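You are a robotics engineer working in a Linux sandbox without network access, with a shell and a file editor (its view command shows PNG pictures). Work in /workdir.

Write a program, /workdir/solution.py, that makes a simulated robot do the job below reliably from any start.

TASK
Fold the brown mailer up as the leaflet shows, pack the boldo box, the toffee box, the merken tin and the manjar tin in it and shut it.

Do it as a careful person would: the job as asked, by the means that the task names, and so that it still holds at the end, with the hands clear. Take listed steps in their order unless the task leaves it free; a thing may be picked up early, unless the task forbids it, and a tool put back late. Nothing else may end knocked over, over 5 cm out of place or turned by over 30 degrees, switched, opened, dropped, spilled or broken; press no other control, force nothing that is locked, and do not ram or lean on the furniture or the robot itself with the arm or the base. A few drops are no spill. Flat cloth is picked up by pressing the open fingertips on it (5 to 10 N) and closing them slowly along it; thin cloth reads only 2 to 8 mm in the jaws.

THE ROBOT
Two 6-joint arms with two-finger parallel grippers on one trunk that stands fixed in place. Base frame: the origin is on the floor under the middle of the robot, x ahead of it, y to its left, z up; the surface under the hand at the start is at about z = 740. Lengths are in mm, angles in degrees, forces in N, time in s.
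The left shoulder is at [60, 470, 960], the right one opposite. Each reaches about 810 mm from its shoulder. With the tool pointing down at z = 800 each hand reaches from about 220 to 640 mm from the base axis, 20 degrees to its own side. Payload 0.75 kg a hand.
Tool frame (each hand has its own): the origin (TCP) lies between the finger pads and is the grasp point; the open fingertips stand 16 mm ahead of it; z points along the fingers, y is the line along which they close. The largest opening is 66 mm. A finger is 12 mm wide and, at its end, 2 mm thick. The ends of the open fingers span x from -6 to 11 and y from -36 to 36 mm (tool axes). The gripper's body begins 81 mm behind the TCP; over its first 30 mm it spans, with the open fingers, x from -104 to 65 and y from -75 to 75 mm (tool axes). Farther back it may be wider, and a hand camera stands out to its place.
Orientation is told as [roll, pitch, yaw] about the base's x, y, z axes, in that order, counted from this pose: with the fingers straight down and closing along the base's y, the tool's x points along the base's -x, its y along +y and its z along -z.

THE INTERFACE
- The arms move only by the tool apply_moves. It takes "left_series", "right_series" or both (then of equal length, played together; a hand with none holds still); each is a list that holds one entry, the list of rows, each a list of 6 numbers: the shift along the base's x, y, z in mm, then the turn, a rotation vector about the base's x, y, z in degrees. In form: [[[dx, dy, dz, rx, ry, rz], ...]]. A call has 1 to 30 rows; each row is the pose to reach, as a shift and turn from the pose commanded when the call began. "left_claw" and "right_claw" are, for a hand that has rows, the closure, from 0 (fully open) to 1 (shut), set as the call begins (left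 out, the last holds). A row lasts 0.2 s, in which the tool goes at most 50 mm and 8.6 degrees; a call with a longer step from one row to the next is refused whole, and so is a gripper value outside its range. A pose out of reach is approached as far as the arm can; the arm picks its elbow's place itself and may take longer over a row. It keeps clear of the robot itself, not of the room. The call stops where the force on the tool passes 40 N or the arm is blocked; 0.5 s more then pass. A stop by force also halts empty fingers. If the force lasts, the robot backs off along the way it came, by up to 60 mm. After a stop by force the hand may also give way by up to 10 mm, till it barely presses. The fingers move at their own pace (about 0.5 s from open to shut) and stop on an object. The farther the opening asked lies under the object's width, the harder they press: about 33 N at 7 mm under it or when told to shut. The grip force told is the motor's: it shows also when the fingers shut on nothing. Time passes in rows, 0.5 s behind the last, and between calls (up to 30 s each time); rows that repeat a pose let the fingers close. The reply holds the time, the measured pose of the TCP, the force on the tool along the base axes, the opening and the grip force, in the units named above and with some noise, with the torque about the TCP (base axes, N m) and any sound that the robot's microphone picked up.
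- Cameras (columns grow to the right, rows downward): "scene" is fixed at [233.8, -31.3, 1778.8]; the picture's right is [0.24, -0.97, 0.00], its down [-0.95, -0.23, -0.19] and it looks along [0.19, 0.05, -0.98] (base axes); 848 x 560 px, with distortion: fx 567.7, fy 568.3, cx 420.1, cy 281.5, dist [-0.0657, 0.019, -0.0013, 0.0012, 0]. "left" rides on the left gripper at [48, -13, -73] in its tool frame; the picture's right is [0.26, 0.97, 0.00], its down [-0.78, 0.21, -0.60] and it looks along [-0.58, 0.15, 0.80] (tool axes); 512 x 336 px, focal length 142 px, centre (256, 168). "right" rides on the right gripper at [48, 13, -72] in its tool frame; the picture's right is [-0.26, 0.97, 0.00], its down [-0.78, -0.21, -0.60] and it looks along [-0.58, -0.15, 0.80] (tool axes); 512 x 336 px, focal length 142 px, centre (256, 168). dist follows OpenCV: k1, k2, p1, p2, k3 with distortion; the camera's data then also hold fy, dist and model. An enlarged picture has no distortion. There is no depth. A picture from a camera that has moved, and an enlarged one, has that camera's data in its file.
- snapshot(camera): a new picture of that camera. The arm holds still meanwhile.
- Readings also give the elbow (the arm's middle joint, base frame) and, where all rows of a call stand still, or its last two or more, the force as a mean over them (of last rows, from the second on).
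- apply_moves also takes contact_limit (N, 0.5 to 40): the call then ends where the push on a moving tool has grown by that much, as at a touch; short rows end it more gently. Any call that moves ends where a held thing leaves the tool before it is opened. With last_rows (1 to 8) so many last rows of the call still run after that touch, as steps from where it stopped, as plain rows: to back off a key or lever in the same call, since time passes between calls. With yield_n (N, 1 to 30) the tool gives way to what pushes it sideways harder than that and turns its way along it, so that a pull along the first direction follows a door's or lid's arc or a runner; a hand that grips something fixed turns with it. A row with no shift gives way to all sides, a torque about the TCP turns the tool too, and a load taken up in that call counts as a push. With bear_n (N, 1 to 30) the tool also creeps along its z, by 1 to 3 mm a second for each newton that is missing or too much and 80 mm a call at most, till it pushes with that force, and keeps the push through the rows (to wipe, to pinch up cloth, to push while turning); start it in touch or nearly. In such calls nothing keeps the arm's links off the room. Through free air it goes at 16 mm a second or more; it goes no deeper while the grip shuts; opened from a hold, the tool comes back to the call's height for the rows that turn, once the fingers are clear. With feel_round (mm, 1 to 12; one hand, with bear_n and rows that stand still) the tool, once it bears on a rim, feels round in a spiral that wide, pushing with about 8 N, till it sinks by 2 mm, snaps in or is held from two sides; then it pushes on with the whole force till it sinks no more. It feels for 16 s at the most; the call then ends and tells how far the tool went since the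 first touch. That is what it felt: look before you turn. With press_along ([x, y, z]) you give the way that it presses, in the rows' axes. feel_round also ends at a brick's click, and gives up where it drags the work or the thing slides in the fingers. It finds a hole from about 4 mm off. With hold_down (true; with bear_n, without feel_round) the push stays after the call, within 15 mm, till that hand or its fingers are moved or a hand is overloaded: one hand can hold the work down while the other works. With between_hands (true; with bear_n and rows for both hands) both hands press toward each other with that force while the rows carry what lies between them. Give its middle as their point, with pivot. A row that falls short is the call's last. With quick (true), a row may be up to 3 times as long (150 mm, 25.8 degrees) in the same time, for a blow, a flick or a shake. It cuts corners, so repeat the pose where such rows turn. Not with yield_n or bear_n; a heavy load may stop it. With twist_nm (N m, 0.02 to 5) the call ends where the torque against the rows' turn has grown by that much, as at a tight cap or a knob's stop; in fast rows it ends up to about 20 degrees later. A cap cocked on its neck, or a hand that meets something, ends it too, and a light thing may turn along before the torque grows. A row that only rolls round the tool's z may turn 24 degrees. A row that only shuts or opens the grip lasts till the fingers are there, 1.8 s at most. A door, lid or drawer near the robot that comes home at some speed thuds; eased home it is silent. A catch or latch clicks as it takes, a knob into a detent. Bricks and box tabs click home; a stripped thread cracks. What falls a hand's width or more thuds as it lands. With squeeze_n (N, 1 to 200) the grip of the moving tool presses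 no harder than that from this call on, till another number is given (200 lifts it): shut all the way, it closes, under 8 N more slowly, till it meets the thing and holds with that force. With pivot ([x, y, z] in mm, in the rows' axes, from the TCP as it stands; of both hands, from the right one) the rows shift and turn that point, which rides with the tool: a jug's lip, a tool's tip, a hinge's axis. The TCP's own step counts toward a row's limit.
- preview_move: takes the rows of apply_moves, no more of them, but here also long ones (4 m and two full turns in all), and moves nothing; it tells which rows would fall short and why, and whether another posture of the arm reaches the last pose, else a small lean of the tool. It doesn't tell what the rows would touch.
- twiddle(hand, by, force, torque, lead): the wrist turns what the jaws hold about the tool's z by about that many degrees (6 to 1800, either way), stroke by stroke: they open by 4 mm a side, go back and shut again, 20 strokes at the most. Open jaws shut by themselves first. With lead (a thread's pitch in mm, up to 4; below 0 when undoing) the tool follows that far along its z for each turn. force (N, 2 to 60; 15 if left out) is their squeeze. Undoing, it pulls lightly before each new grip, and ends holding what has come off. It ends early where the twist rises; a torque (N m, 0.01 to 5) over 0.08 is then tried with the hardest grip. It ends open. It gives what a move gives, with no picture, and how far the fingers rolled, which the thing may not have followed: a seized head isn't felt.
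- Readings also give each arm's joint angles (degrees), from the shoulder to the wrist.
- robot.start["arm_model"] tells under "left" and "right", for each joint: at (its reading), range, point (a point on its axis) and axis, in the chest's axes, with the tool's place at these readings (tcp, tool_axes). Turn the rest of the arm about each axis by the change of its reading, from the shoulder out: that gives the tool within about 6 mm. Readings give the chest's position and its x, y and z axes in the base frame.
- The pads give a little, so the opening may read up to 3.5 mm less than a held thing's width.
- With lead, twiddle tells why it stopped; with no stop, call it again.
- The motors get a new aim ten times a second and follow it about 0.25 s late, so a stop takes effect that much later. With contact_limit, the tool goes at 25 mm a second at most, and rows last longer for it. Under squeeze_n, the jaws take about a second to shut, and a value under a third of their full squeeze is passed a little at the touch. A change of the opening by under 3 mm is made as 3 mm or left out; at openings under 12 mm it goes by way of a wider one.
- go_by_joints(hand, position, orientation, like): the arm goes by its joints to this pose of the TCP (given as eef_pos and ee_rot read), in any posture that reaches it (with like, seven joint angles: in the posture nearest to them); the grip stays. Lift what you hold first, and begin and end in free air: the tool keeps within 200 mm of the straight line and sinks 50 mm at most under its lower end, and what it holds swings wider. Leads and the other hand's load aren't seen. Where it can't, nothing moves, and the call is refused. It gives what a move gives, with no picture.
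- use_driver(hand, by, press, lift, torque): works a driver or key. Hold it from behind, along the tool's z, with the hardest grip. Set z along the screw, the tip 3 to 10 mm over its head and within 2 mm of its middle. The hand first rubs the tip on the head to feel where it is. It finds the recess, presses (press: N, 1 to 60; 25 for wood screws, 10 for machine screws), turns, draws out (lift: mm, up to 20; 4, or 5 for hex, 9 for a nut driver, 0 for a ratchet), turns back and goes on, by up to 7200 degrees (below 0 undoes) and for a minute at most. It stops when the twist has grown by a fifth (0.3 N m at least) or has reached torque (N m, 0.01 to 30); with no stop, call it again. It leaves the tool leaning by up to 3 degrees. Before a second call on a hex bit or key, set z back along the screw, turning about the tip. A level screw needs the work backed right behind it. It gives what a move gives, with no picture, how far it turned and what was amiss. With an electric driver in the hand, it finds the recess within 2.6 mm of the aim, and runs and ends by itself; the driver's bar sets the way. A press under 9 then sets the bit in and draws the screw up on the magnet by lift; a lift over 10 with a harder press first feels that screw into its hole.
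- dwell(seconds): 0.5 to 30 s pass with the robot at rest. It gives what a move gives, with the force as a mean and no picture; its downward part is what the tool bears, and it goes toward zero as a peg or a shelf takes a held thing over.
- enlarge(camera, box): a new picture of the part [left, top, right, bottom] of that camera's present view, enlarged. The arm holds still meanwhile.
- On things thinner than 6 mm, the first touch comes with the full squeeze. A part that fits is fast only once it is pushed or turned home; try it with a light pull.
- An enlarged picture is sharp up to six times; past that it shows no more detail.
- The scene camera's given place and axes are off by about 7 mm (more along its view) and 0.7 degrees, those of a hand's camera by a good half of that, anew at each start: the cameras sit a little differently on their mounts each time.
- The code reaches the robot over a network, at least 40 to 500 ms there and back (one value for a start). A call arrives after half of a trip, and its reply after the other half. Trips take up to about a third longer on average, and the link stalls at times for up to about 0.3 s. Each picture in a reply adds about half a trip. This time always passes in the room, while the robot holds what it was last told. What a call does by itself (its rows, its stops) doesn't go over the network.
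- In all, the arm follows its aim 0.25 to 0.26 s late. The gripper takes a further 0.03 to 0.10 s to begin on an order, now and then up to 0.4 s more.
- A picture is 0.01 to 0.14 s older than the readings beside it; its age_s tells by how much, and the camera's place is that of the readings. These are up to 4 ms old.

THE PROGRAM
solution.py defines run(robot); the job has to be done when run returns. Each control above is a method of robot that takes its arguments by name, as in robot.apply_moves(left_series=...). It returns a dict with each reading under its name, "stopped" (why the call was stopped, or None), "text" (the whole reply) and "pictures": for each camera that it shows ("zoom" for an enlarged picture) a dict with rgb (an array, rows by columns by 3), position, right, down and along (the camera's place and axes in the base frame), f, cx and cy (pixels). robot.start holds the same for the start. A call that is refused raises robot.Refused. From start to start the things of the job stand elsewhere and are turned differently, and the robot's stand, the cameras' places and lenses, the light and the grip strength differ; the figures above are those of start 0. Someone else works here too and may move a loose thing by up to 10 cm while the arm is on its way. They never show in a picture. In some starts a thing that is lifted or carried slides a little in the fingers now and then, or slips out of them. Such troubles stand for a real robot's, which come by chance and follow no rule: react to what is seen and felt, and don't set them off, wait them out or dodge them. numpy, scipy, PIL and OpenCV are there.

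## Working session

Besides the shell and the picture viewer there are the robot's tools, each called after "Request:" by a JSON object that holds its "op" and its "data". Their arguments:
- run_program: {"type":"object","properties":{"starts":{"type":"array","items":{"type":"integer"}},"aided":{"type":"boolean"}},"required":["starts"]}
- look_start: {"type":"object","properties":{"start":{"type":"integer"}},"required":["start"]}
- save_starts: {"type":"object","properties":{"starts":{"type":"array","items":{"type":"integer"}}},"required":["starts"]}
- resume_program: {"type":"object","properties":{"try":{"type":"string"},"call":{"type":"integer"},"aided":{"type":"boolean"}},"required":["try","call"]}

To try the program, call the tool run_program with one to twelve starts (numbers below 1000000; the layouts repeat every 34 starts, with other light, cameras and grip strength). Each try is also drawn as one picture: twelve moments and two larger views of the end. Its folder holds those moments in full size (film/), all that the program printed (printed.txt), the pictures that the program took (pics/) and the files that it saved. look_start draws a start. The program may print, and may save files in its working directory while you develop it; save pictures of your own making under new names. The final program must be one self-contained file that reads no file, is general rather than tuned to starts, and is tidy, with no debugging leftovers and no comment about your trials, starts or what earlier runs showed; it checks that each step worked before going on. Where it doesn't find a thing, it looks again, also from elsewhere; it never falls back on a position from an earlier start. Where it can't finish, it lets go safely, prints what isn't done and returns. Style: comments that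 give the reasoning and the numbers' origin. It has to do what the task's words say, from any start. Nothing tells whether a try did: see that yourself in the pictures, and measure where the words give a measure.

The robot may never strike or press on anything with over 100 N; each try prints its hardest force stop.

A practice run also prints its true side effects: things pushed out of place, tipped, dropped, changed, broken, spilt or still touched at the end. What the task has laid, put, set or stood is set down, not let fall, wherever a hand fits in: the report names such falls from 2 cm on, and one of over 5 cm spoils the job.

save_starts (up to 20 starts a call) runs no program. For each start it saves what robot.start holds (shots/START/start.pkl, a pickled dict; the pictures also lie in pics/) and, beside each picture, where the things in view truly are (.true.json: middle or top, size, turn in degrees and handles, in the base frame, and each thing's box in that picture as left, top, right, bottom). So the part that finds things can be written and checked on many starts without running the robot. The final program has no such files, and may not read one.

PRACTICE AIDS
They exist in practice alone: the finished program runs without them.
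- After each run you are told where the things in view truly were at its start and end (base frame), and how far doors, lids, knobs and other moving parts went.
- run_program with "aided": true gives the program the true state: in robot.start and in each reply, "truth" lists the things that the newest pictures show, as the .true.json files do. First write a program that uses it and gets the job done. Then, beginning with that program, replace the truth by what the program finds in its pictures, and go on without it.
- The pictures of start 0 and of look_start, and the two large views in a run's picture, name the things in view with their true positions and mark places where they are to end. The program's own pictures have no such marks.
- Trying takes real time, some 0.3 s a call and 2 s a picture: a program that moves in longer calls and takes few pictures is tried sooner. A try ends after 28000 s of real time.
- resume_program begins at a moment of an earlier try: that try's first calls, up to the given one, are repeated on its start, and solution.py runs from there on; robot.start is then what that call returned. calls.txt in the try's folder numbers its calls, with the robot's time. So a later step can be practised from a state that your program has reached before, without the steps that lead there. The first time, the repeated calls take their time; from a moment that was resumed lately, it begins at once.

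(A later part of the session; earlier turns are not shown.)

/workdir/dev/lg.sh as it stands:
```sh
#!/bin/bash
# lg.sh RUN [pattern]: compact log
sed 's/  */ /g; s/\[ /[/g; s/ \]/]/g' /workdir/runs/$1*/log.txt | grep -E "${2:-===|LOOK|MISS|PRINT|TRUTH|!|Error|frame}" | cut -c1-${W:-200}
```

```bash
cd /workdir; sed -n 420,790p src/p5_job.py
```

```text
        self.go('left', [pose(rest, 0, 12)], 60)
        self.go('left', [pose(rest, 0, 70), (pose(rest, 0, 70)[0] + 30 * Z, R)])

    def raise_wall(self, e):
        """With the wall tilted, one finger gets under the ear. The jaws take its faces and bend the
        wall to 140 degrees, so that it springs back to about upright."""
        self.tilt_wall(e)
        self.look({WALL[e]: 25}, 'right')
        m, arm = self.mailer, self.rig.arm['left']
        if m.folds[WALL[e]] < 15:
            raise Failed('the wall stayed flat')
        lean, v = (33, 131) if e > 0 else (37, 128)
        R = rot(m.along(1, 0), -lean) @ tool(m.yaw, 0, 90 * e)

        def pose(angle, force=0, back=0):
            turn = rot(m.along(0, -e), angle - 90)
            return m.at(e * FRONT, v, CARD / 2) + turn @ (36 * Z - back * R[:, 2]), turn @ R, -force * Z

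        self.rig.approach('left', [pose(70, 0, 110), pose(55, 0, 70)], OPEN, e > 0)
        self.go('left', [pose(51, 0, 35)], 60, free=True)
        self.go('left', [pose(49, 0, 10), pose(47)], 40)
        self.go('left', [pose(49)], 25, 30, hold=4)
        self.go('left', [pose(51)], 25, 0, hold=6)
        self.go('left', [pose(57, 6)], 40)
        self.unpin(-1)
        self.rig.park('right')
        self.go('left', [pose(angle, 6) for angle in np.linspace(57, 141, 13)], 60)
        self.rig.wait(SET_TIME)
        self.go('left', [pose(angle, 6) for angle in np.linspace(141, 84, 8)] + [pose(84)], 60)
        self.go('left', [pose(82)], 60, 36, hold=3)
        self.go('left', [pose(82, 0, 50), (pose(82, 0, 110)[0] + m.along(0, 30), None)])

    # ------------------------------------------------------------ ears and wings

    def sweep(self, hand, pose, start, top):
        """Push a flap in to the angle top with the shut fingertips; pose(angle, off, back, returning)
        is theirs, off from the card and drawn back by so many mm."""
        self.rig.approach(hand, [pose(start, 12, 100), pose(start, 12, 45)], 0)
        self.go(hand, [pose(start, 11)], 60, free=True)
        self.go(hand, [pose(angle) for angle in np.linspace(start, top, 13)], 50)
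        self.rig.wait(SET_TIME)
        self.go(hand, [pose(angle, 0, 0, True) for angle in np.linspace(top, 85, 6)] + [pose(75, 4, back, True) for back in (0, 100)], 120)

    def push_ear(self, s, e):
        """The push comes low on the ear, where it does not lay the wall over; the wall rights itself under it."""
        m, wall, ear = self.mailer, WALL[e], f'{HAND[s]} {WALL[e]} ear'
        start = m.folds[ear]

        def pose(angle, off=0, back=0, returning=False):
            k = m.but({ear: angle, wall: ramp(angle, (start, start + 25), (m.folds[wall], 88))})
            outside = -k.frame(ear)[0][:, 2]
            skew = ramp(angle, (0, 140), (15, -20)) if e > 0 else 0      # in front, the camera is near the robot's base
            R = tool(m.yaw - s * (90 + skew), 48, 90 * s)
            height = 13 if returning else ramp(angle, (80, 135), (24, 16))
            return k.on(ear, e * (FRONT + height), s * (EAR + 37), -CARD / 2) + outside * (corner(R, outside) + off) - back * R[:, 2], R

        self.sweep(HAND[s], pose, start, 145)

    def push_ears(self, s):
        self.pin(-s, -12, 10, 14, 25)
        for e in WALL:
            if self.mailer.folds[f'{HAND[s]} {WALL[e]} ear'] < 68:
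                self.push_ear(s, e)
        self.unpin(-s)

    def push_wing(self, s):
        """A wing that stays under 86 degrees catches on the side wall when the lid comes down."""
        m, wing = self.mailer, f'{HAND[s]} wing'

        def pose(angle, off=0, back=0, returning=False):
            k = m.but({wing: angle})
            outside = -k.frame(wing)[0][:, 2]
            R = tool(m.yaw - s * (90 + ramp(angle, (0, 140), (22, -15))), 62)
            return k.on(wing, 178, s * (WING + 37), -CARD / 2) + outside * (corner(R, outside) + off) - back * R[:, 2], R

        self.hold_tuck(-s)
        self.sweep(HAND[s], pose, m.folds[wing], 154)
        back, out = -self.rig.arm[HAND[-s]].R[:, 2], m.along(0, -s)
        self.release(HAND[-s], 36, [15 * back + 50 * out, 20 * back + 130 * out])

    # ------------------------------------------------------------ side walls

    def lift_inner(self, s):
        """Give the flat inner wall a slope, so that the fingers get under it."""
        self.pin(-s, -22, 38, 14, 22)
        self.lift_edge(s, self.mailer.at(-20, s * TOP, CARD / 2), INNER_END - TOP, 65)
        self.unpin(-s)

    def crease_top(self, s):
        """Bend the inner wall over to 150 degrees while the outer wall lies flat. Once the wall is up,
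        no finger could start these creases."""
        m, hand, out = self.mailer, HAND[s], self.mailer.along(0, s)
        crease, length = m.at(-15, s * TOP, CARD / 2), INNER_END - TOP

        def pose(angle, back=0):
            under = max(angle, 69)
            tip = crease + length * ray(out, angle) - ramp(angle, (70, 150), (21, 10)) * ray(out, under) - 3 * ray(out, under + 90)
            return tip + back * out, side_tool(m, s, ramp(angle, (70, 150), (44, 25)), 0)

        self.pin(-s, -22, 38, 14, 22)
        tip, R = pose(24, 45)
        self.rig.approach(hand, [(tip + 95 * Z, R), (tip + 25 * Z, R)], 0, True)
        self.go(hand, [pose(24, 20)], 80, free=True)
        self.go(hand, [pose(angle) for angle in np.linspace(24, 150, 19)], 50)
        self.rig.wait(10)
        self.go(hand, [pose(angle) for angle in np.linspace(150, 75, 7)] + [pose(75, 25), (pose(75, 45)[0] + 50 * Z, None)], 80)
        self.unpin(-s)

    def crease_outer(self, s):
        """Take the standing inner wall by its faces and lift the outer wall by it, to leave that sloping.
        At a lean of 27 degrees the hand comes near the other one."""
        m, hand, out = self.mailer, HAND[s], self.mailer.along(0, s)
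        outer, top, inner = (f'{hand} {name}' for name in ('outer', 'top', 'inner'))
        start, bent = m.folds[outer], m.folds[top] + m.folds[inner]

        def pose(angle, force=0, back=0):
            tilt = max(-27, 90 - angle - bent)
            k, R = m.but({outer: angle, top: 90 - tilt - angle, inner: 0}), side_tool(m, s, tilt, 0)
            return k.on(inner, -15, s * (TOP + 32)) - back * R[:, 2], R, force * ray(out, angle + 90)

        self.pin(-s, -22, 38, 14, 22)
        self.rig.approach(hand, [pose(start, 0, 100), pose(start, 0, 45)], 40)
        self.go(hand, [pose(start)], 80, free=True)
        self.go(hand, [pose(start)], jaws=0, hold=4)
        self.go(hand, [pose(angle, 5) for angle in np.linspace(start, 52, 9)], 40)
        self.rig.wait(20)
        self.go(hand, [pose(angle) for angle in np.linspace(52, 31, 4)], 40)
        self.release(hand, 30, [-50 * pose(31)[1][:, 2], 90 * Z])
        self.unpin(-s)

    def stands(self, s):
        """A side wall stays upright only on its tabs."""
        return self.mailer.folds[f'{HAND[s]} outer'] > 82

    def clicked(self):
        """Whether both tabs of the side wall in hand have been heard."""
        return self.rig.clicks - self.earlier_clicks > 1

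    def right_walls(self, s):
        """Press on both ears of one side: that holds the box and draws the front and back walls upright."""
        m, hand = self.mailer, HAND[s]
        R = tool(m.yaw - 90 * s, 46)

        def pose(share, up=0, force=0):
            k = m.but({wall: m.folds[wall] + share * (95 - m.folds[wall]) for wall in WALL.values()})
            a, b = (k.on(f'{hand} {wall} ear', e * 107, s * (EAR + 34)) for e, wall in WALL.items())
            tip = (a + b) / 2 + up * Z + 6 * R[:, 2] + 9.3 * R[:, 0] * np.sign(R[2, 0])
            return (tip, R, -force * Z), np.linalg.norm(a - b) - 2

        self.rig.approach(hand, [pose(0, 70)[0], pose(0, 12)[0]], pose(0)[1])
        self.go(hand, [pose(0)[0], pose(0, 0, 14)[0]], 40)
        for share in (1 / 3, 2 / 3, 1):
            way, jaws = pose(share, 0, 14)
            self.go(hand, [way], 40, jaws, hold=3)

    def insist(self, hand, way, along, within, **options):
        """Follow a way, then push harder along one direction, 16 N at most, till the tip is at its end."""
        arm = self.rig.arm[hand]
        self.go(hand, way, 40, **options)
        for _ in range(3):
            miss = along * (along @ (arm.aim[0] - arm.tip))
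            if np.linalg.norm(miss) > within:
                push = arm.push + miss       # the arm gives by about 1 mm per N
                self.go(hand, [(None, None, push * min(1, 16 / np.linalg.norm(push)))], 40)

    def latch(self, s):
        """One finger stands the outer wall up, the other rolls the inner wall down over the ears; the
        jaws shut on both and push till the two tabs have clicked."""
        m, hand, out, outer = self.mailer, HAND[s], self.mailer.along(0, s), f'{HAND[s]} outer'
        arm, start = self.rig.arm[hand], m.folds[outer]

        def pad(point, tilt, width, push=0 * Z):
            R = side_tool(m, s, tilt, -16)
            return finger(point, R, width, out), R, push

        def arc(angle, depth=16, off=0):
            point = m.but({outer: angle}).on(outer, -35, s * (TOP - depth), -CARD / 2 - off)
            return pad(point, ramp(angle, (45, 88), (52, 35)), 44, -ramp(angle, (start, 85), (0, 3)) * out)

        def down(depth):
            return m.at(-35, s * (OUTER + CARD / 2 + ramp(depth, (20, 40), (1, 0))), CARD / 2 + TOP - OUTER - depth)

        # Upright, the wrist comes near its stop.
        lean = next((tilt for tilt in (-1, 1, 3, 5) if arm.posture(*pad(down(46), tilt, 24)[:2], True) is not None), 7)
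        (self.hold_wall if self.stands(-s) else self.right_walls)(-s)
        if self.stands(s):
            self.rig.approach(hand, [pad(down(-70), 12, 34), pad(down(-15), 8, 34)], 34, True)
        else:
            self.earlier_clicks = self.rig.clicks
            tip, R, _ = arc(start, 0, 8)
            self.rig.approach(hand, [(tip + 50 * out + 70 * Z, R), (tip + 42 * out + 8 * Z, R), (tip + 20 * out + 5 * Z, R)], 44, True)
            self.go(hand, [arc(start, 0, 6), arc(start, 17, 4)], 40)
            self.insist(hand, [arc(angle) for angle in np.linspace(start, 89, 8)], out, 1.5)
            self.insist(hand, [pad(down(20), lean + 9, 44, out * (out @ arm.push))], out, 0.8)
            self.go(hand, [pad(down(34), lean + 4, 40)], 40, 40, hold=2)
        self.insist(hand, [pad(down(46), lean, 34)], Z, 2, jaws=34, hold=2)
        self.go(hand, [pad(down(46), lean, 24)], 40, 24, hold=3)
        self.go(hand, [pad(down(46), lean, 9)], 40, 0, hold=16)
        for force in (12, 18, 24, 28, 32):
            if not self.clicked():
                self.go(hand, [(None, None, -force * Z)], 40, hold=10)
        self.go(hand, [(None, None)], 40, hold=2)
        self.go(hand, [(arm.tip, arm.R)], 40, arm.width + 16, hold=3)
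        self.go(hand, [(arm.tip + 60 * Z, side_tool(m, s, lean + 3, -16)), (arm.tip + m.along(-20, 20 * s, 100), side_tool(m, s, 15, -16))], 60)
        if self.stands(-s):
            self.release(HAND[-s], 30, [100 * Z])
        else:
            other = self.rig.arm[HAND[-s]]
            self.go(HAND[-s], [(other.tip, other.R), (other.tip - 25 * out + 12 * Z, None), (other.tip - 90 * out + 60 * Z, None)], 60)

    # ------------------------------------------------------------ the lid

    def on_tuck(self, s, folds, back=0):
        """The pose in which the hand of side s has the tuck by its faces, near the crease."""
        k = self.mailer.but(folds)
        R = rot(k.along(0, -1), k.folds['back'] + k.folds['lid'] + k.folds['tuck'] - 90) @ tool(k.yaw - 90 * s, 17)
        return k.on('tuck', TUCK + 14, s * 35) - back * R[:, 2], R

    def hold_tuck(self, s):
        hand, out, (tip, R) = HAND[s], self.mailer.along(0, s), self.on_tuck(s, {})
        self.rig.approach(hand, [(tip - 20 * R[:, 2] + 130 * out, R), (tip - 12 * R[:, 2] + 75 * out, R)], 36)
        self.go(hand, [(tip, R)], 80, free=True)
        self.rig.settle(hand)
        self.go(hand, [(tip, R)], jaws=0, hold=4)
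        self.go(hand, [(tip, R, -8 * Z)])

    def bend_tuck(self):
        """Crease the tuck, then bring the lid forward by it, so that it is left leaning over the box."""
        def pose(lid, tuck, force):
            return *self.on_tuck(1, {'lid': lid, 'tuck': tuck}), -force * Z

        m = self.mailer
        self.hold_tuck(1)
        self.go('left', [pose(m.folds['lid'], tuck, 8) for tuck in np.linspace(m.folds['tuck'], 105, 13)], 60)
        self.rig.wait(10)
        self.go('left', [pose(lid, 105 - lid * 54 / 42, 10) for lid in np.linspace(m.folds['lid'], 42, 10)], 50)
        self.rig.wait(10)
        self.go('left', [pose(lid, 51, 5) for lid in np.linspace(42, 25, 4)], 50)
        back = -55 * self.rig.arm['left'].R[:, 2]
        self.release('left', 36, [back, back + m.along(0, 130)])

    def shut(self):
        """The right hand straddles the lid's front crease: one finger bends the tuck in while the other
        brings the lid down. The left hand stops the box from behind."""
        m, backward = self.mailer, self.mailer.along(1, 0)
        lid0, tuck0 = m.folds['lid'], m.folds['tuck']

        def axes(pitch):
            return rot(m.along(0, -1), pitch) @ tool(m.yaw + 90, 22)

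        def straddle(lid, tuck, pitch=None, off=0, reach=30):
            k = m.but({'lid': lid, 'tuck': tuck})
            outside, upside = (-k.frame(name)[0][:, 2] for name in ('tuck', 'lid'))
            point = k.on('tuck', TUCK + reach, 8, -CARD / 2) + off * outside
            if pitch is None:       # so that the rear finger lies on the lid
                pitch = lid - 90 + np.degrees(np.arcsin((k.on('lid', TUCK, 8, -CARD / 2 - 2.5) - point) @ upside / 52))
            R = axes(pitch)
            # The creases resist with 5 N mm per degree till they yield, the tuck's at 230 N mm.
            on_tuck = min(5 * (tuck - tuck0), 230) / 30
            on_lid = max(0, min(5.5 * (lid - lid0), 2.7 * lid) - on_tuck * (30 + (TUCK - LID) * np.cos(np.radians(tuck)))) / 58
            return finger(point + 7 * abs(outside @ R[:, 0]) * outside, R, 52, -backward), R, -on_tuck * outside - on_lid * upside

        def press(lid, force, reach, pitch, up=0):
            R = axes(pitch)
            return finger(m.but({'lid': lid}).on('lid', LID + reach, 8, -CARD / 2) + (2.5 + up) * Z, R, OPEN, backward), R, -force * Z

        def follow(way, stopped=True, jaws=None):
            """A millimetre at the fingers is a degree at the lid, so each miss is made up for, 14 mm at most."""
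            for _ in range(3):
                ways = {'right': [(tip + bias, R, push) for tip, R, push in way]}
                if stopped:
                    ways['left'] = [(stop, Q, -max(0, push @ backward - 1.5) * backward) for _, _, push in way]
                self.rig.move(ways, 30, jaws)
                way, miss = way[-1:], way[-1][0] - self.rig.arm['right'].tip
                if np.linalg.norm(miss) < 2.5:
                    break
                bias[:] = (bias + 0.7 * miss) / max(1, np.linalg.norm(bias + 0.7 * miss) / 14)

        low, bias = max(46, lid0 - 4), np.zeros(3)
        tip, R, _ = straddle(lid0, tuck0, 0, 10)
        self.rig.approach('right', [(tip + m.along(-20, -70, 25), R), (tip, R)], 52)
        self.rig.settle('right')
        follow([straddle(lid0 + share * (low - lid0), tuck0 + 15 * share, 0) for share in np.linspace(0, 1, 5)], False)
        stop, Q = m.at(FRONT + 12.4, 12, 48), rot(m.along(0, 1), 20) @ tool(m.yaw - 90, 44, -90)
        away = stop + m.along(20, 120, 100)
        self.rig.approach('left', [(away, Q), (stop + 12 * backward, Q)], 0)
        self.rig.settle('left')
        self.go('left', [(stop, Q)], 30)
        follow([straddle(low, tuck0 + 22, -4), straddle(low, 90, -8)])
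        # The tuck passes the front wall's top at a lid angle of 63 degrees; 3 mm too deep do no harm.
        for steps in (((low + 1, 100), (low + 4, 114)), ((57, 114),), ((62, 114),), ((69, 107),)):
            follow([straddle(lid, tuck, off=-3) for lid, tuck in steps])
        follow([straddle(75, 103, reach=22)])
        self.rig.move({'right': [press(76, 4, 58, 5)], 'left': [(stop, Q)]}, 30, OPEN)
        self.go('left', [(stop + 8 * backward, None), (away, None)])
        self.rig.park('left')
        self.go('right', [press(82, 5, 62, 0), press(90, 8, 66, -8), press(90, 15, 66, -8)], 30)
        self.rig.wait(30)
        self.go('right', [press(90, 0, 66, -8), press(90, 0, 66, -8, 80), (press(90, 0, 66, -8, 110)[0] + m.along(0, -120), None)], 60)

    # ------------------------------------------------------------ all of it

    def prepare(self):
        view = self.locate_blank()
        for name in GOODS:
            found, miss = find_good(view, name, view.card)
            if miss < 3.5:
                self.goods[name] = found
        self.calibrate(False)
        self.make_room()
        self.look()
        self.bring(FOR_BACK)
        self.calibrate(True)
        self.look()

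    def end_wall(self, e):
        place, wall, ear = FOR_BACK if e > 0 else FOR_FRONT, WALL[e], f'left {WALL[e]} ear'

        def slope():
            self.until(f'lifting the {ear}', lambda: self.mailer.folds[ear] > 12 or self.mailer.folds[wall] > 15,
                       lambda: self.lift_ear(e), {ear: 22}, place)

        self.until(f'raising the {wall} wall', lambda: self.mailer.folds[wall] > 62, lambda: self.raise_wall(e), {wall: 77, ear: 20}, place, slope)

    def ears(self, s):
        names = [f'{HAND[s]} {wall} ear' for wall in WALL.values()]
        self.until(f'folding the {HAND[s]} ears', lambda: min(self.mailer.folds[name] for name in names) > 68,
                   lambda: self.push_ears(s), dict.fromkeys(names, 83) | dict.fromkeys(WALL.values(), 74), FOR_SIDES)

    def side_wall(self, s):
        outer, top, inner = (f'{HAND[s]} {name}' for name in ('outer', 'top', 'inner'))

        def bend(least, step, expected, first=None):
            self.until(f'folding the {inner} wall', lambda: self.mailer.folds[top] + self.mailer.folds[inner] > least,
                       lambda: step(s), {top: expected, inner: 3}, FOR_SIDES, first)

        bend(70, self.crease_top, 80, lambda: bend(13, self.lift_inner, 22))       # at 13 degrees the edge is 14 mm up
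        self.fold(outer, 20, lambda: self.crease_outer(s), {outer: 30, top: 75}, FOR_SIDES)
        upright = {outer: 90, top: 81, inner: 98} | {f'{HAND[s]} {wall} ear': 89 for wall in WALL.values()} | dict.fromkeys(WALL.values(), 88)
        self.until(f'latching the {HAND[s]} wall', lambda: self.stands(s) and self.clicked(), lambda: self.latch(s), upright, FOR_SIDES)

    def steps(self):
        yield 'making room', self.prepare
        for e, wall in WALL.items():
            yield f'the {wall} wall', lambda: self.end_wall(e)
        for s, hand in HAND.items():
            yield f'the {hand} ears', lambda: self.ears(s)
        for s, hand in HAND.items():
            yield f'the {hand} wall', lambda: self.side_wall(s)
        for name in PACKING:
            yield f'packing the {name}', lambda: self.until(f'packing the {name}', lambda: name in self.eyes.packed, lambda: self.pack(name), {}, FOR_LID)
        for s, hand in HAND.items():
            yield f'the {hand} wing', lambda: self.fold(f'{hand} wing', 80, lambda: self.push_wing(s), {f'{hand} wing': 91}, FOR_LID)
        yield 'the tuck', lambda: self.fold('tuck', 40, self.bend_tuck, {'tuck': 55, 'lid': 23}, FOR_LID)
        yield 'shutting the lid', lambda: self.fold('lid', 86, self.shut, {'lid': 91, 'tuck': 90}, None)


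def run(robot):
    job = Job(robot)
    for what, step in job.steps():
        try:
            step()
        except (Failed, robot.Refused) as trouble:
            print(f'Not done: {what}, and all after it ({trouble}).')
            try:
                job.let_go()
            except (Failed, robot.Refused):
                print('The hands could not be drawn back.')
            return
    print('The mailer is folded, packed and shut.')
```

```bash
cd /workdir; cat src/p3_vision.py src/p4_eyes.py
```

```text
# ---------------------------------------------------------------- pictures

def redness(rgb):
    """Card is about 0.15 on this scale; the table and the robot are near or under 0."""
    return (rgb[..., 0] - rgb[..., 2]) / (rgb.sum(-1) + 20)


def nudged(pose, x):
    """A camera pose shifted by x[:3] and turned by x[3:] about a point 80 mm ahead of it."""
    place, axes = pose
    pivot, turn = place + 80 * axes[:, 2], rot(x[3:])
    return pivot + turn @ (place - pivot) + x[:3], turn @ axes


class View:
    """A picture, and where its camera was."""

    def __init__(self, picture, pose=None):
        self.rgb = cv2.GaussianBlur(np.float32(picture['rgb']), (0, 0), 0.6)
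        self.pose = pose or given_pose(picture)
        self.focal = vec(picture['f'], picture.get('fy', picture['f']))
        self.centre = vec(picture['cx'], picture['cy']) - 0.5
        self.dist = picture.get('dist')

    def pixels(self, points, pose=None):
        place, axes = pose or self.pose
        d = (points - place) @ axes
        p = d[..., :2] / np.maximum(d[..., 2:], 1)
        if self.dist is not None:
            k1, k2, p1, p2, _ = self.dist
            r2 = (p * p).sum(-1, keepdims=True)
            p = p * (1 + k1 * r2 + k2 * r2 * r2 + 2 * p @ vec(p2, p1)[:, None]) + r2 * vec(p2, p1)
        return self.centre + self.focal * p

    def inside(self, pixels, margin=2):
        return ((pixels > margin) & (pixels < vec(*self.rgb.shape[1::-1]) - 1 - margin)).all(-1)

    def sample(self, image, pixels):
        """The image's values at the pixels (rows by columns by 2); 0 outside it."""
        return cv2.remap(image, np.float32(np.clip(pixels, -9, 9999)), None, cv2.INTER_LINEAR)

    def from_above(self, height, step):
        """The level plane at that height over the table, as a picture of x from 100 to 800 mm
        and y from -620 to 620 mm, with its points."""
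        x, y = np.meshgrid(np.arange(100, 800, step), np.arange(-620, 620, step), indexing='ij')
        points = np.stack([x, y, np.full(x.shape, TABLE + height)], -1)
        return self.sample(self.rgb, self.pixels(points)), points

    def learn_card(self, mailer):
        """Take the card's colour from where it is expected, and mask the robot, which is dark and grey."""
        points, inward, _ = mailer.outline(self.pose[0]).transpose(1, 0, 2)
        colours = self.sample(self.rgb, self.pixels(points + 12 * (inward - points))[None])[0]
        colours = colours[colours.sum(1) > 150]
        if len(colours) < 20:
            raise Failed('the mailer is out of view')
        self.card = np.median(colours[redness(colours) >= np.median(redness(colours))], 0)
        dark = (self.rgb.sum(2) < 0.5 * self.card.sum()) & (redness(self.rgb) < 0.45 * redness(self.card))
        dark = cv2.morphologyEx(np.uint8(dark), cv2.MORPH_OPEN, np.ones((7, 7)))      # slits are thinner
        self.free = np.float32(1 - cv2.dilate(dark, np.ones((7, 7))))
        self.cardness = np.float32(np.clip(redness(self.rgb) / redness(self.card), 0, 1) - 0.5) * self.free
        self.coarse = cv2.resize(self.cardness, None, fx=0.25, fy=0.25, interpolation=cv2.INTER_AREA)

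    def covered(self, mailer):
        """How much card, less how much of other things, the mailer's silhouette covers (mm2)."""
        mask = np.zeros(self.coarse.shape, np.uint8)
        for corners in np.split(self.pixels(mailer.corners()), CORNER_SPLITS):
            cv2.fillPoly(mask, [np.int32(2 * corners.clip(-5000, 5000) - 3)], 1, shift=3)
        return 2 * self.coarse[mask > 0].sum() * (4 * np.linalg.norm(vec(380, 0, TABLE) - self.pose[0]) / self.focal[0]) ** 2

    def edged(self, mailer):
        """For each rim point that should show, how clearly an edge lies there (0 to 1)."""
        edges = mailer.outline(self.pose[0])[mailer.shows(self.pose[0])]
        clear = self.across(edges, 1.5)[3]
        return clear.max(1)[~np.isnan(clear).any(1) & self.inside(self.pixels(edges[:, 0]), 6)]

    def across(self, edges, reach, pose=None):
        """Look across edges (as Mailer.outline gives them), reach mm either way. Returns their pixels
        and outward normals, the offsets tried, and how clearly card ends at each (0 to 1; nan if unseen)."""
        pixels, inward, along = self.pixels(edges, pose).transpose(1, 0, 2)
        along = (along - pixels) / (np.linalg.norm(along - pixels, axis=1, keepdims=True) + 1e-9)
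        normals = along[:, ::-1] * (1, -1)
        normals *= np.sign((normals * (pixels - inward)).sum(1, keepdims=True))
        reach = max(2.5, reach * self.focal[0] / np.median(np.linalg.norm(edges[:, 0] - self.pose[0], axis=1)))
        spacing = max(0.5, reach / 10)
        offsets = spacing * np.arange(-round(reach / spacing) - 3, round(reach / spacing) + 4)
        line = pixels[:, None] + offsets[:, None] * normals[:, None]
        colours = sum(self.sample(self.rgb, line + k * spacing * along[:, None]) for k in (-2, 0, 2)) / 3
        near, far = colours[:, 1:-5] + colours[:, 2:-4], colours[:, 4:-2] + colours[:, 5:-1]
        change = (near - far) / (near + far).sum(2, keepdims=True).clip(400)
        contrast = np.hypot(2 * change.sum(2), 8 * (change[..., 0] - change[..., 2]))
        is_card = np.clip(2.5 * redness(colours[:, :-6]) / max(0.05, redness(self.card)) - 0.6, 0, 1)
        seen = self.sample(self.free, line[:, 3:-3]) > 0.9
        return pixels, normals, offsets[3:-3], np.where(seen, is_card * contrast / (contrast + 0.25), np.nan)

    def match(self, thing, reach, pose):
        """The thing's rim points whose edge is found, the pixels where, and the edges' normals."""
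        edges = thing.outline(pose[0])
        chosen = np.flatnonzero(thing.shows(pose[0]) & self.inside(self.pixels(edges[:, 0], pose)))
        if not len(chosen):
            return chosen, np.zeros((0, 2)), np.zeros((0, 2))
        pixels, normals, offsets, clear = self.across(edges[chosen], reach, pose)
        clear, rows = np.nan_to_num(clear), np.arange(len(chosen))
        best = np.argmax(clear * (1 - 0.4 * (offsets / offsets[-1]) ** 2), 1).clip(1, len(offsets) - 2)
        before, peak, after = (clear[rows, best + k] for k in (-1, 0, 1))
        offset = offsets[best] + (offsets[1] - offsets[0]) * (after - before) / (2 * (2 * peak - before - after) + 1e-6)
        found = (peak > 0.2) & (peak >= np.maximum(before, after)) & (np.minimum(before, after) > 0)
        return chosen[found], (pixels + offset[:, None] * normals)[found], normals[found]


def fit(views, model, x, prior, spread, reaches):
    """Fit x so that the edges of model(x), a thing and the views' camera poses, lie on those in the
    views, looking less far from round to round. Returns x, its spread and the count of edges met."""
    for reach in reaches:
        thing, poses = model(x)
        matches = [view.match(thing, reach, pose) for view, pose in zip(views, poses)]

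        def misses(x):
            thing, poses = model(x)
            return np.concatenate([((view.pixels(thing.outline(pose[0])[chosen, 0], pose) - pixels) * normals).sum(1)
                                   for view, pose, (chosen, pixels, normals) in zip(views, poses, matches)])

        x, left = refine(misses, x, prior, spread, (max(0.7, 0.3 * reach),) * 2)
    return x, left, int((np.abs(misses(x)) < 1).sum())


def place_camera(view, blank, doubt):
    """The view's camera pose from the flat blank's outline and the
    count of edges met. A coarse search over turns of up to doubt degrees comes first."""
    view.learn_card(blank)
    points, inward, _ = blank.outline(view.pose[0])[blank.shows(view.pose[0])].transpose(1, 0, 2)
    band = np.array([points + k * (inward - points) for k in (12, 5, -5, -12)])
    x = np.zeros(6)
    for size in (doubt, doubt / 3):
        tries = [x + np.r_[0, 0, 0, view.pose[1] @ vec(a, b, c) * size / 4]
                 for a in range(-4, 5) for b in range(-4, 5) for c in (-3, 0, 3)]
        x = max(tries, key=lambda x: vec(1, 1, -1, -1) @ view.sample(view.cardness, view.pixels(band, nudged(view.pose, x))).sum(1))
    x, _, count = fit([view], lambda x: (blank, [nudged(view.pose, x)]), x, np.zeros(6),
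                         doubt * vec(1.5, 1.5, 1.5, 0.6, 0.6, 0.6), (12, 8, 5, 3, 2))
    return nudged(view.pose, x), count


def find_blank(view):
    """The flat blank in a view of the table, or None: its shape is tried at all places and turns
    on the parts of the table's plane that are redder than the table, then its outline is fitted."""
    rgb, points = view.from_above(CARD, 4)
    middle = np.s_[25:115, 50:-50]
    lit = rgb.sum(2) > 0.5 * np.percentile(rgb[middle].sum(2), 70)       # the dark robot may hide card or table
    table, card = np.percentile(redness(rgb[middle][lit[middle]]), (20, 88))      # the blank covers 30% of the middle
    red = np.clip((redness(rgb) - table) / max(card - table, 0.1) - 0.6, -0.3, 0.3)
    shape = np.float32(PANEL_MAP[2::4, 2::4] >= 0)
    shape = shape - cv2.dilate(shape, np.ones((9, 9))) / 2       # card inside, none in a border round it
    image = cv2.copyMakeBorder(np.float32(red * lit), 75, 75, 75, 75, cv2.BORDER_CONSTANT, value=0)
    best = (-np.inf,)
    for yaw in range(-180, 180, 3):
        turned = cv2.warpAffine(shape, cv2.getRotationMatrix2D((74.5, 74.5), yaw, 1), shape.shape)
        _, score, _, (column, row) = cv2.minMaxLoc(cv2.matchTemplate(image, turned, cv2.TM_CCORR)[:-1, :-1])
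        best = max(best, (score, row, column, yaw))
    if best[0] <= 0:
        return None
    (place, axes), start = view.pose, np.r_[points[best[1], best[2], :2], best[3], 0]

    def model(x):       # the camera's distance is the least sure of its data
        return Mailer((*x[:2], TABLE), x[2]), [(place + x[3] * axes[:, 2], axes)]

    view.learn_card(model(start)[0])
    x, _, count = fit([view], model, start, start, vec(20, 20, 5, 20), (12, 12, 8, 5, 3))
    blank, (view.pose,) = model(x)
    return blank if count > 60 else None


def read_mailer(views, before, expected):
    """The mailer in the views, and the share of its rim that is found there. The search begins both
    from how it was before and from the folds that are expected now. Silhouettes place it roughly,
    edges decide between folds that cover the same, and a fit of all the edges finishes."""
    def covered(m):
        return sum(view.covered(m) for view in views)

    def clearest(tries):
        areas = np.array([covered(m) for m in tries])
        close = [(area / 60 + sum((view.edged(m) - 0.3).sum() for view in views), k)
                 for k, (m, area) in enumerate(zip(tries, areas)) if area > areas.max() - 900]
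        return tries[max(close)[1]]

    def slid(m, steps):
        for step in steps:
            best = max((m.moved(*shift) for shift in np.r_[np.zeros((1, 3)), np.eye(3), -np.eye(3)] * step * (1, 1, 0.4)), key=covered)
            m = best
        return m

    def searched(m):
        m = slid(m, (24, 24, 12, 12, 12, 6, 6, 6, 3, 3, 3))
        for name in expected:
            if 'inner' not in name:     # the strip over the inner wall is too narrow to tell its two creases apart
                m = max((m.but({name: angle}) for angle in (m.folds[name], *range(0, 150, 5))), key=lambda k: covered(k) - 3 * abs(k.folds[name] - m.folds[name]))
        return slid(m, (6, 3, 3, 1.5, 1.5, 1.5))

    for view in views:
        view.learn_card(before)
    m = clearest([searched(m) for m in [before.but(expected)] + [before] * bool(expected)])
    for name in expected:
        if 'inner' not in name:
            m = clearest([m.but({name: angle}) for angle in (m.folds[name], *range(0, 150, 4))])

    def model(x):
        return Mailer((*x[:2], TABLE), x[2], dict(zip(m.folds, x[3:]))), [nudged(view.pose, d) for view, d in zip(views, x[3 + len(m.folds):].reshape(-1, 6))]

    # The calibrated cameras are good to about 0.7 mm and 0.1 degrees.
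    x = np.r_[m.origin[:2], m.yaw, list(m.folds.values()), np.zeros(6 * len(views))]
    spread = np.r_[5, 5, 2, [1 if 'inner' in name else 5 if name in expected else 3 for name in m.folds], ([0.7] * 3 + [0.1] * 3) * len(views)]
    m, poses = model(fit(views, model, x, x, spread, (6, 4, 2.5, 2))[0])
    for view, pose in zip(views, poses):
        view.pose = pose
    return m, np.mean(np.concatenate([view.edged(m) for view in views]) > 0.25)


def colours(view, card):
    """For each good, the pixels that have its colour, and under 'tins' those of either tin. The card's
    colour in the same camera takes the cast out; 1.23, 1.02, 0.75 is the card against the grey table."""
    rgb = view.rgb / card * (1.23, 1.02, 0.75)
    r, g, b = (rgb / (rgb.sum(2, keepdims=True) + 0.12)).transpose(2, 0, 1)
    warm, green = r - b, g - (r + b) / 2
    # Overexposure turns the yellow paler and greener.
    red, yellow = (warm > 0.12) & (green < -0.045), (warm > np.maximum(0.12, 0.24 - 1.3 * green)) & (green > 0.02)
    return {'toffee box': warm < -0.11, 'boldo box': (green > 0.055) & (warm < 0.12), 'manjar tin': yellow,
            'merken tin': red, 'tins': red | yellow | (warm > 0.25)}


def areas_inside(view, mailer, card):
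    """How much of each good's colour (mm2) shows over the box's floor, at the height of the goods' tops."""
    u, v = np.meshgrid(np.arange(-FRONT, FRONT), np.arange(-WING, WING))
    pixels = view.pixels(mailer.at(0, 0, 30) + np.stack([u, v, 0 * u], -1) @ rot(Z, mailer.yaw).T)
    return {name: view.sample(np.float32(mask), pixels).sum() for name, mask in colours(view, card).items()}


def coloured_patches(view, name, card):
    """The pixels of each patch that has the good's colour."""
    masks = colours(view, card)
    own, red = masks[name], masks['merken tin']
    mask = masks['tins'] if 'tin' in name else own      # the red tin has a golden rim
    mask = cv2.morphologyEx(np.uint8(mask), cv2.MORPH_OPEN, np.ones((2, 2)))
    for bridge in (5, 10):      # a white label, up to 15 mm wide, parts the colour
        gap = 2 * int(view.focal[0] / (view.pose[0][2] - TABLE - 30) * bridge) + 1
        count, labels, sizes, _ = cv2.connectedComponentsWithStats(cv2.dilate(mask, np.ones((gap, gap))))
        for label in np.argsort(-sizes[1:, 4])[:12] + 1:
            patch = (labels == label) & (mask > 0)
            if patch.sum() > 40 and own[patch].mean() > 0.3 and (name != 'manjar tin' or red[patch].mean() < 0.15):
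                yield cv2.convexHull(cv2.findNonZero(np.uint8(patch)))[:, 0] - 0.5


def outline_misses(view, good, patch):
    """By how many pixels the good's picture reaches farther than the patch, in 24 directions. A standing
    tin's side is often too dark to show its colour, so a miss within the side counts for less."""
    angles = np.radians(np.arange(0, 360, 15))
    directions = np.array([np.cos(angles), np.sin(angles)])
    reach = view.pixels(good.points()) @ directions - (patch @ directions).max(0)
    whole = reach.max(0)
    return 0.6 * np.clip(0, reach[1::2].max(0), whole) + 0.4 * whole if good.round else whole


def find_good(view, name, card, floor=0.0):
    """The good whose outline best fits a patch of its colour, lying that high over the table, and its
    mean miss in mm (5 at most)."""
    best = (None, 5.0)
    place, axes = view.pose
    for patch in coloured_patches(view, name, card):
        ray = axes @ np.r_[((patch.min(0) + patch.max(0)) / 2 - view.centre) / view.focal, 1]
        depth = (TABLE + floor + 15 - place[2]) / min(ray[2], -1e-3)
        spot, noise = (place + depth * ray)[:2], view.focal[0] / depth
        if not (150 < spot[0] < 800 and abs(spot[1]) < 600):
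            continue
        for order in ((0, 1, 2), (0, 2, 1)):
            def good(x):
                return Good(name, (*x[:2], TABLE + floor + GOODS[name][order[2]] / 2), x[2], order)

            def misses(x):
                return outline_misses(view, good(x), patch) / noise

            x = min((np.r_[spot, yaw] for yaw in range(0, 180, 15)), key=lambda x: np.abs(misses(x)).sum())
            x = refine(misses, x, x, vec(30, 30, 20), (10, 5, 2, 1.5))[0]
            miss = np.abs(misses(x)).clip(0, 8).mean() + 0.8 * (order[2] != 2)       # tumbling is the rarer case
            best = min(best, (good(x), miss), key=lambda found: found[1])
    return best


class Eyes:
    """The three cameras, and what is learned about them on the flat blank."""

    def __init__(self, rig):
        self.rig = rig
        pictures = rig.robot.start['pictures']
        self.lens = {camera: dict(picture, rgb=np.zeros_like(picture['rgb'])) for camera, picture in pictures.items()}
        self.seat = {hand: rig.arm[hand].seat(pictures[hand]) for hand in HANDS}
        self.scene = given_pose(pictures['scene'])
        self.card = {}          # the card's colour in each camera
        self.packed = []        # the goods last seen in the box

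    def pose(self, camera):
        if camera == 'scene':
            return self.scene
        return self.rig.arm[camera].camera(self.rig.arm[camera].q, self.seat[camera])

    def view(self, camera, points=None):
        """A new picture, enlarged on the points if there are any."""
        if points is not None:
            whole = View(self.lens[camera], self.pose(camera))
            pixels, size = whole.pixels(points), vec(*whole.rgb.shape[1::-1])
            box = np.r_[(pixels.min(0) - 12).clip(0, size), (pixels.max(0) + 12).clip(0, size)].astype(int)
            if min(box[2:] - box[:2]) > 30:
                return View(self.rig.take(self.rig.robot.enlarge(camera=camera, box=box.tolist()))['pictures']['zoom'], self.pose(camera))
        return View(self.rig.take(self.rig.robot.snapshot(camera=camera))['pictures'][camera], self.pose(camera))

    def calibrate(self, hand, blank, poses):
        """Show the blank to the hand's camera from those of the poses that are in reach, and fit the
        arm's corrections."""
        arm, shots = self.rig.arm[hand], []
        for tip, R, flipped in poses:
            if arm.posture(tip, R, flipped) is not None:
                self.rig.travel(hand, tip, R, flipped)
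                shots.append((self.view(hand), arm.q))
        self.rig.park(hand)
        self.fit_arm(hand, blank, shots)
        self.card[hand] = np.median([view.card for view, _ in shots], 0)

    def fit_arm(self, hand, blank, shots):
        """A picture may be misread while its pose is unsure. So each is read again from the pose that
        all the others give it, and the reading that meets the most edges counts."""
        arm, seat, sights, counts = self.rig.arm[hand], self.seat[hand], {}, {}
        for again, doubt in enumerate((2, 2) if hand in self.card else (8, 4, 2)):
            for k, (view, q) in enumerate(shots):
                if again and len(sights) > 1:
                    arm.calibrate([sight for j, sight in sights.items() if j != k])
                view.pose = arm.camera(q, seat)
                pose, count = place_camera(view, blank, doubt)
                if count > max(90, 0.95 * counts.get(k, 0)):
                    sights[k], counts[k] = (q, seat, pose), count
        if len(sights) < max(2, len(shots) / 2) or np.median(arm.calibrate(list(sights.values()))) > 3:
            raise Failed(f'the {hand} camera does not see the blank where it should lie')

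    def place_scene(self, blank):
        """Correct the scene camera's pose on the blank."""
        view = self.view('scene', blank.outline(self.scene[0])[:, 0])
        pose, count = place_camera(view, blank, 2)
        if count > 90:
            self.scene = pose

    def measure(self, cameras, before, expected):
        """The mailer as the cameras see it now. Where it has moved, the enlarged pictures may have
        cut it off, so new ones are taken."""
        for _ in range(4):
            around = np.vstack([before.corners(), before.but(expected).corners()])
            views = {camera: self.view(camera, around) for camera in cameras}
            found, share = read_mailer(list(views.values()), before, expected)
            if share > 0.7 and np.linalg.norm(found.origin - before.origin) < 20:
                # The smallest top shows 750 mm2 of its colour; the red tin's rim adds up to 450 of yellow.
                areas = [areas_inside(view, found, self.card[camera]) for camera, view in views.items()]
                self.packed = [name for name in GOODS if np.median([area[name] for area in areas]) > 500]
                return found
            before = found
        raise Failed('the mailer is not seen clearly')

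    def good(self, camera, name, floor=0.0):
        found, miss = find_good(self.view(camera), name, self.card[camera], floor)
        return found if miss < 3.5 else None
```

```bash
cd /workdir; python3 dev/inb.py 095; cat dev/inb.py; cat dev/l2.sh; cat dev/mk.py; ls dev
```

```text
095_start1   the left  tof   0.0  60.0   4  | bol   6.3  18.9   2  | man  25.2 -43.4  | mer -22.8 -46.6  | wings 0.1 0.0
095_start1   shutting  tof   0.1  61.0   4  | bol   7.3  18.9   2  | man  26.2 -43.5  | mer -22.8 -46.6  | wings 90.7 88.9
095_start12  the left  tof   0.0  62.0  -2  | bol  -1.0  21.0  -2  | man  30.0 -44.0  | mer -24.0 -46.0  | wings 0.3 0.2
095_start12  shutting  tof  -0.8  62.1  -2  | bol  -2.3  20.1  -2  | man  28.4 -45.0  | mer -25.7 -47.1  | wings 92.4 89.4
095_start17  the left  tof   0.0  62.0  -4  | bol   1.0  20.0  -2  | man  26.0 -43.0  | mer -26.0 -45.0  | wings -0.4 0.0
095_start19  the left  tof   0.0  59.0  -5  | bol   2.3  16.0  -2  | man  27.2 -43.5  | mer -25.8 -45.6  | wings 0.1 0.0
095_start19  shutting  tof   1.0  59.0  -5  | bol   3.3  15.9  -2  | man  28.2 -43.5  | mer -24.8 -46.6  | wings 95.3 94.4
095_start2   the left  tof   0.0  61.0  -2  | bol   1.0  18.0   1  | man  30.0 -44.0  | mer -28.0 -45.0  | wings 0.0 0.1
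095_start2   shutting  tof  -0.1  62.0  -2  | bol   0.7  19.0   1  | man  28.8 -44.5  | mer -29.2 -45.5  | wings 91.9 91.6
095_start26  the left  tof  -3.9  61.1   1  | bol  -0.7  18.0   3  | man  26.3 -42.5  | mer -26.8 -46.5  | wings 0.0 0.0
095_start26  shutting  tof  -3.8  61.3   1  | bol  -2.0  19.1   2  | man  20.8 -42.1  | mer -33.3 -43.3  | wings 92.0 90.5
095_start3   the left  tof  -1.0  57.0   0  | bol   1.3  16.0   0  | man  24.2 -43.4  | mer -23.8 -46.6  | wings 0.1 0.0
095_start3   shutting  tof  -1.0  58.0  -1  | bol   0.3  16.0  -1  | man  23.2 -44.4  | mer -24.8 -46.6  | wings 88.2 91.3
095_start30  the left  tof   1.0  61.0  -3  | bol   6.0  18.0   0  | man  30.0 -44.0  | mer -22.0 -47.0  | wings 0.0 0.1
095_start30  shutting  tof   2.1  62.0  -4  | bol   6.3  17.9   0  | man  30.2 -43.5  | mer -21.8 -46.6  | wings 91.8 90.0
095_start31  the left  tof   0.1  63.0  -3  | bol  -1.7  19.0   2  | man  29.2 -43.5  | mer -28.8 -44.5  | wings 0.0 0.0
095_start31  shutting  tof   0.1  63.0  -3  | bol  -1.7  19.0   1  | man  29.2 -44.5  | mer -28.8 -44.5  | wings 91.6 90.1
095_start32  the left  tof   1.1  62.0  -3  | bol  -1.7  20.0  -1  | man  29.2 -43.5  | mer -24.8 -45.6  | wings -0.4 0.0
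095_start32  shutting  tof   1.1  62.0  -3  | bol  -2.7  20.0  -1  | man  28.2 -43.5  | mer -25.8 -46.6  | wings 90.8 91.4
095_start34  the left  tof   3.2  66.0  -5  | bol  -0.7  19.0   0  | man  28.2 -43.5  | mer -25.8 -46.6  | wings 0.0 0.0
095_start34  shutting  tof   3.3  65.9  -5  | bol  -1.3  19.1   0  | man  28.5 -44.0  | mer -25.6 -46.1  | wings 92.1 90.2
095_start8   the left  tof  -0.9  63.0   0  | bol   2.4  21.0  -1  | man  27.2 -43.5  | mer -23.9 -48.6  | wings 0.1 0.0
import pickle,glob,sys,numpy as np
for run in sys.argv[1:]:
  for d in sorted(glob.glob(f'/workdir/runs/{run}*')):
    try: M=pickle.load(open(d+'/marks.pkl','rb'))
    except Exception: continue
    for key in ('the left wing','shutting the lid'):
        if key not in M: continue
        T=pickle.loads(M[key][1])[1]; f=T['floor']; a=np.radians(f['yaw']+90); R=np.array([[np.cos(a),np.sin(a)],[-np.sin(a),np.cos(a)]]); out=[]
        for n in ('toffee box','boldo box','manjar tin','merken tin'):
            t=T[n]; u,v=R@(np.array(t['centre'][:2])-f['centre'][:2]); out.append(f"{n[:3]} {u:5.1f} {v:5.1f}"+(f" {(t['yaw']-f['yaw']-90+90)%180-90:3.0f}" if 'box' in n else '')+('*' if M[key][0]-t['call']>8 else ' ')+(f"tilt{t['tilt']}" if t['tilt']>2 else ''))
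        print(d.split('/')[-1].ljust(12),key[:9].ljust(9),' | '.join(out),'| wings',T['left wing']['now'],T['right wing']['now'])
#!/bin/bash
# l2.sh RUN from to [regex]
W=${W:-170} /workdir/dev/lg.sh $1 '.' | sed -n "/=== .*$2/,/=== .*$3/p" | sed 's/[LR][fb]ear=[0-9]* *//g; s/array//g' | grep -E "${4:-.}"
"""mk.py [key=value ...] [resume=RUN:mark]: builds ../solution.py with the harness"""
import sys,glob,pickle,base64,os
os.chdir('/workdir/dev')
opt=dict(TRUST='False',SNAP='()',STOP='None',LIMIT='2400'); opt.update(a.split('=',1) for a in sys.argv[1:])
res='None'
if 'resume' in opt:
    run,name=opt.pop('resume').split(':'); d=glob.glob(f'../runs/{run}*')[0]; M=pickle.load(open(d+'/marks.pkl','rb')); name=[k for k in M if name in k][0]
    n,b=M[name]; res=repr((n,base64.b64encode(b),name)); print('resume',os.path.basename(d),'call',n,name)
extra=open(opt.pop('with')).read() if 'with' in opt else ''
parts=[open(f).read() for f in sorted(glob.glob('../src/p*.py'))]+[''.join(f'{k} = {v}\n' for k,v in opt.items())+f'RESUME = {res}\n',open('harness.py').read(),extra,open('dog.py').read()]
src='\n'.join(parts); compile(src,'solution.py','exec'); open('../solution.py','w').write(src)
_t.py
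b.sh
cal2.py
cal3.py
cal_off.py
col.py
dog.py
dry.py
ed.py
fb.py
fix.pkl
fric.pkl
gd.py
handpic.py
harness.py
ikpart.py
in1.py
inb.py
kin.py
l2.sh
lab.py
last.sh
lg.sh
lk.py
m1.py
mk.py
mont.py
off.py
old
plan.py
rd.py
st.py
t1.py
t10.py
t2.py
t3.py
t4.py
t5.py
t6.py
t7.py
t8.py
t9.py
truevsread.pkl
vis0.py
x0.py
x1.py
x2.py
x3.py
x4.py
x5.py
x6.py
x7.py
```

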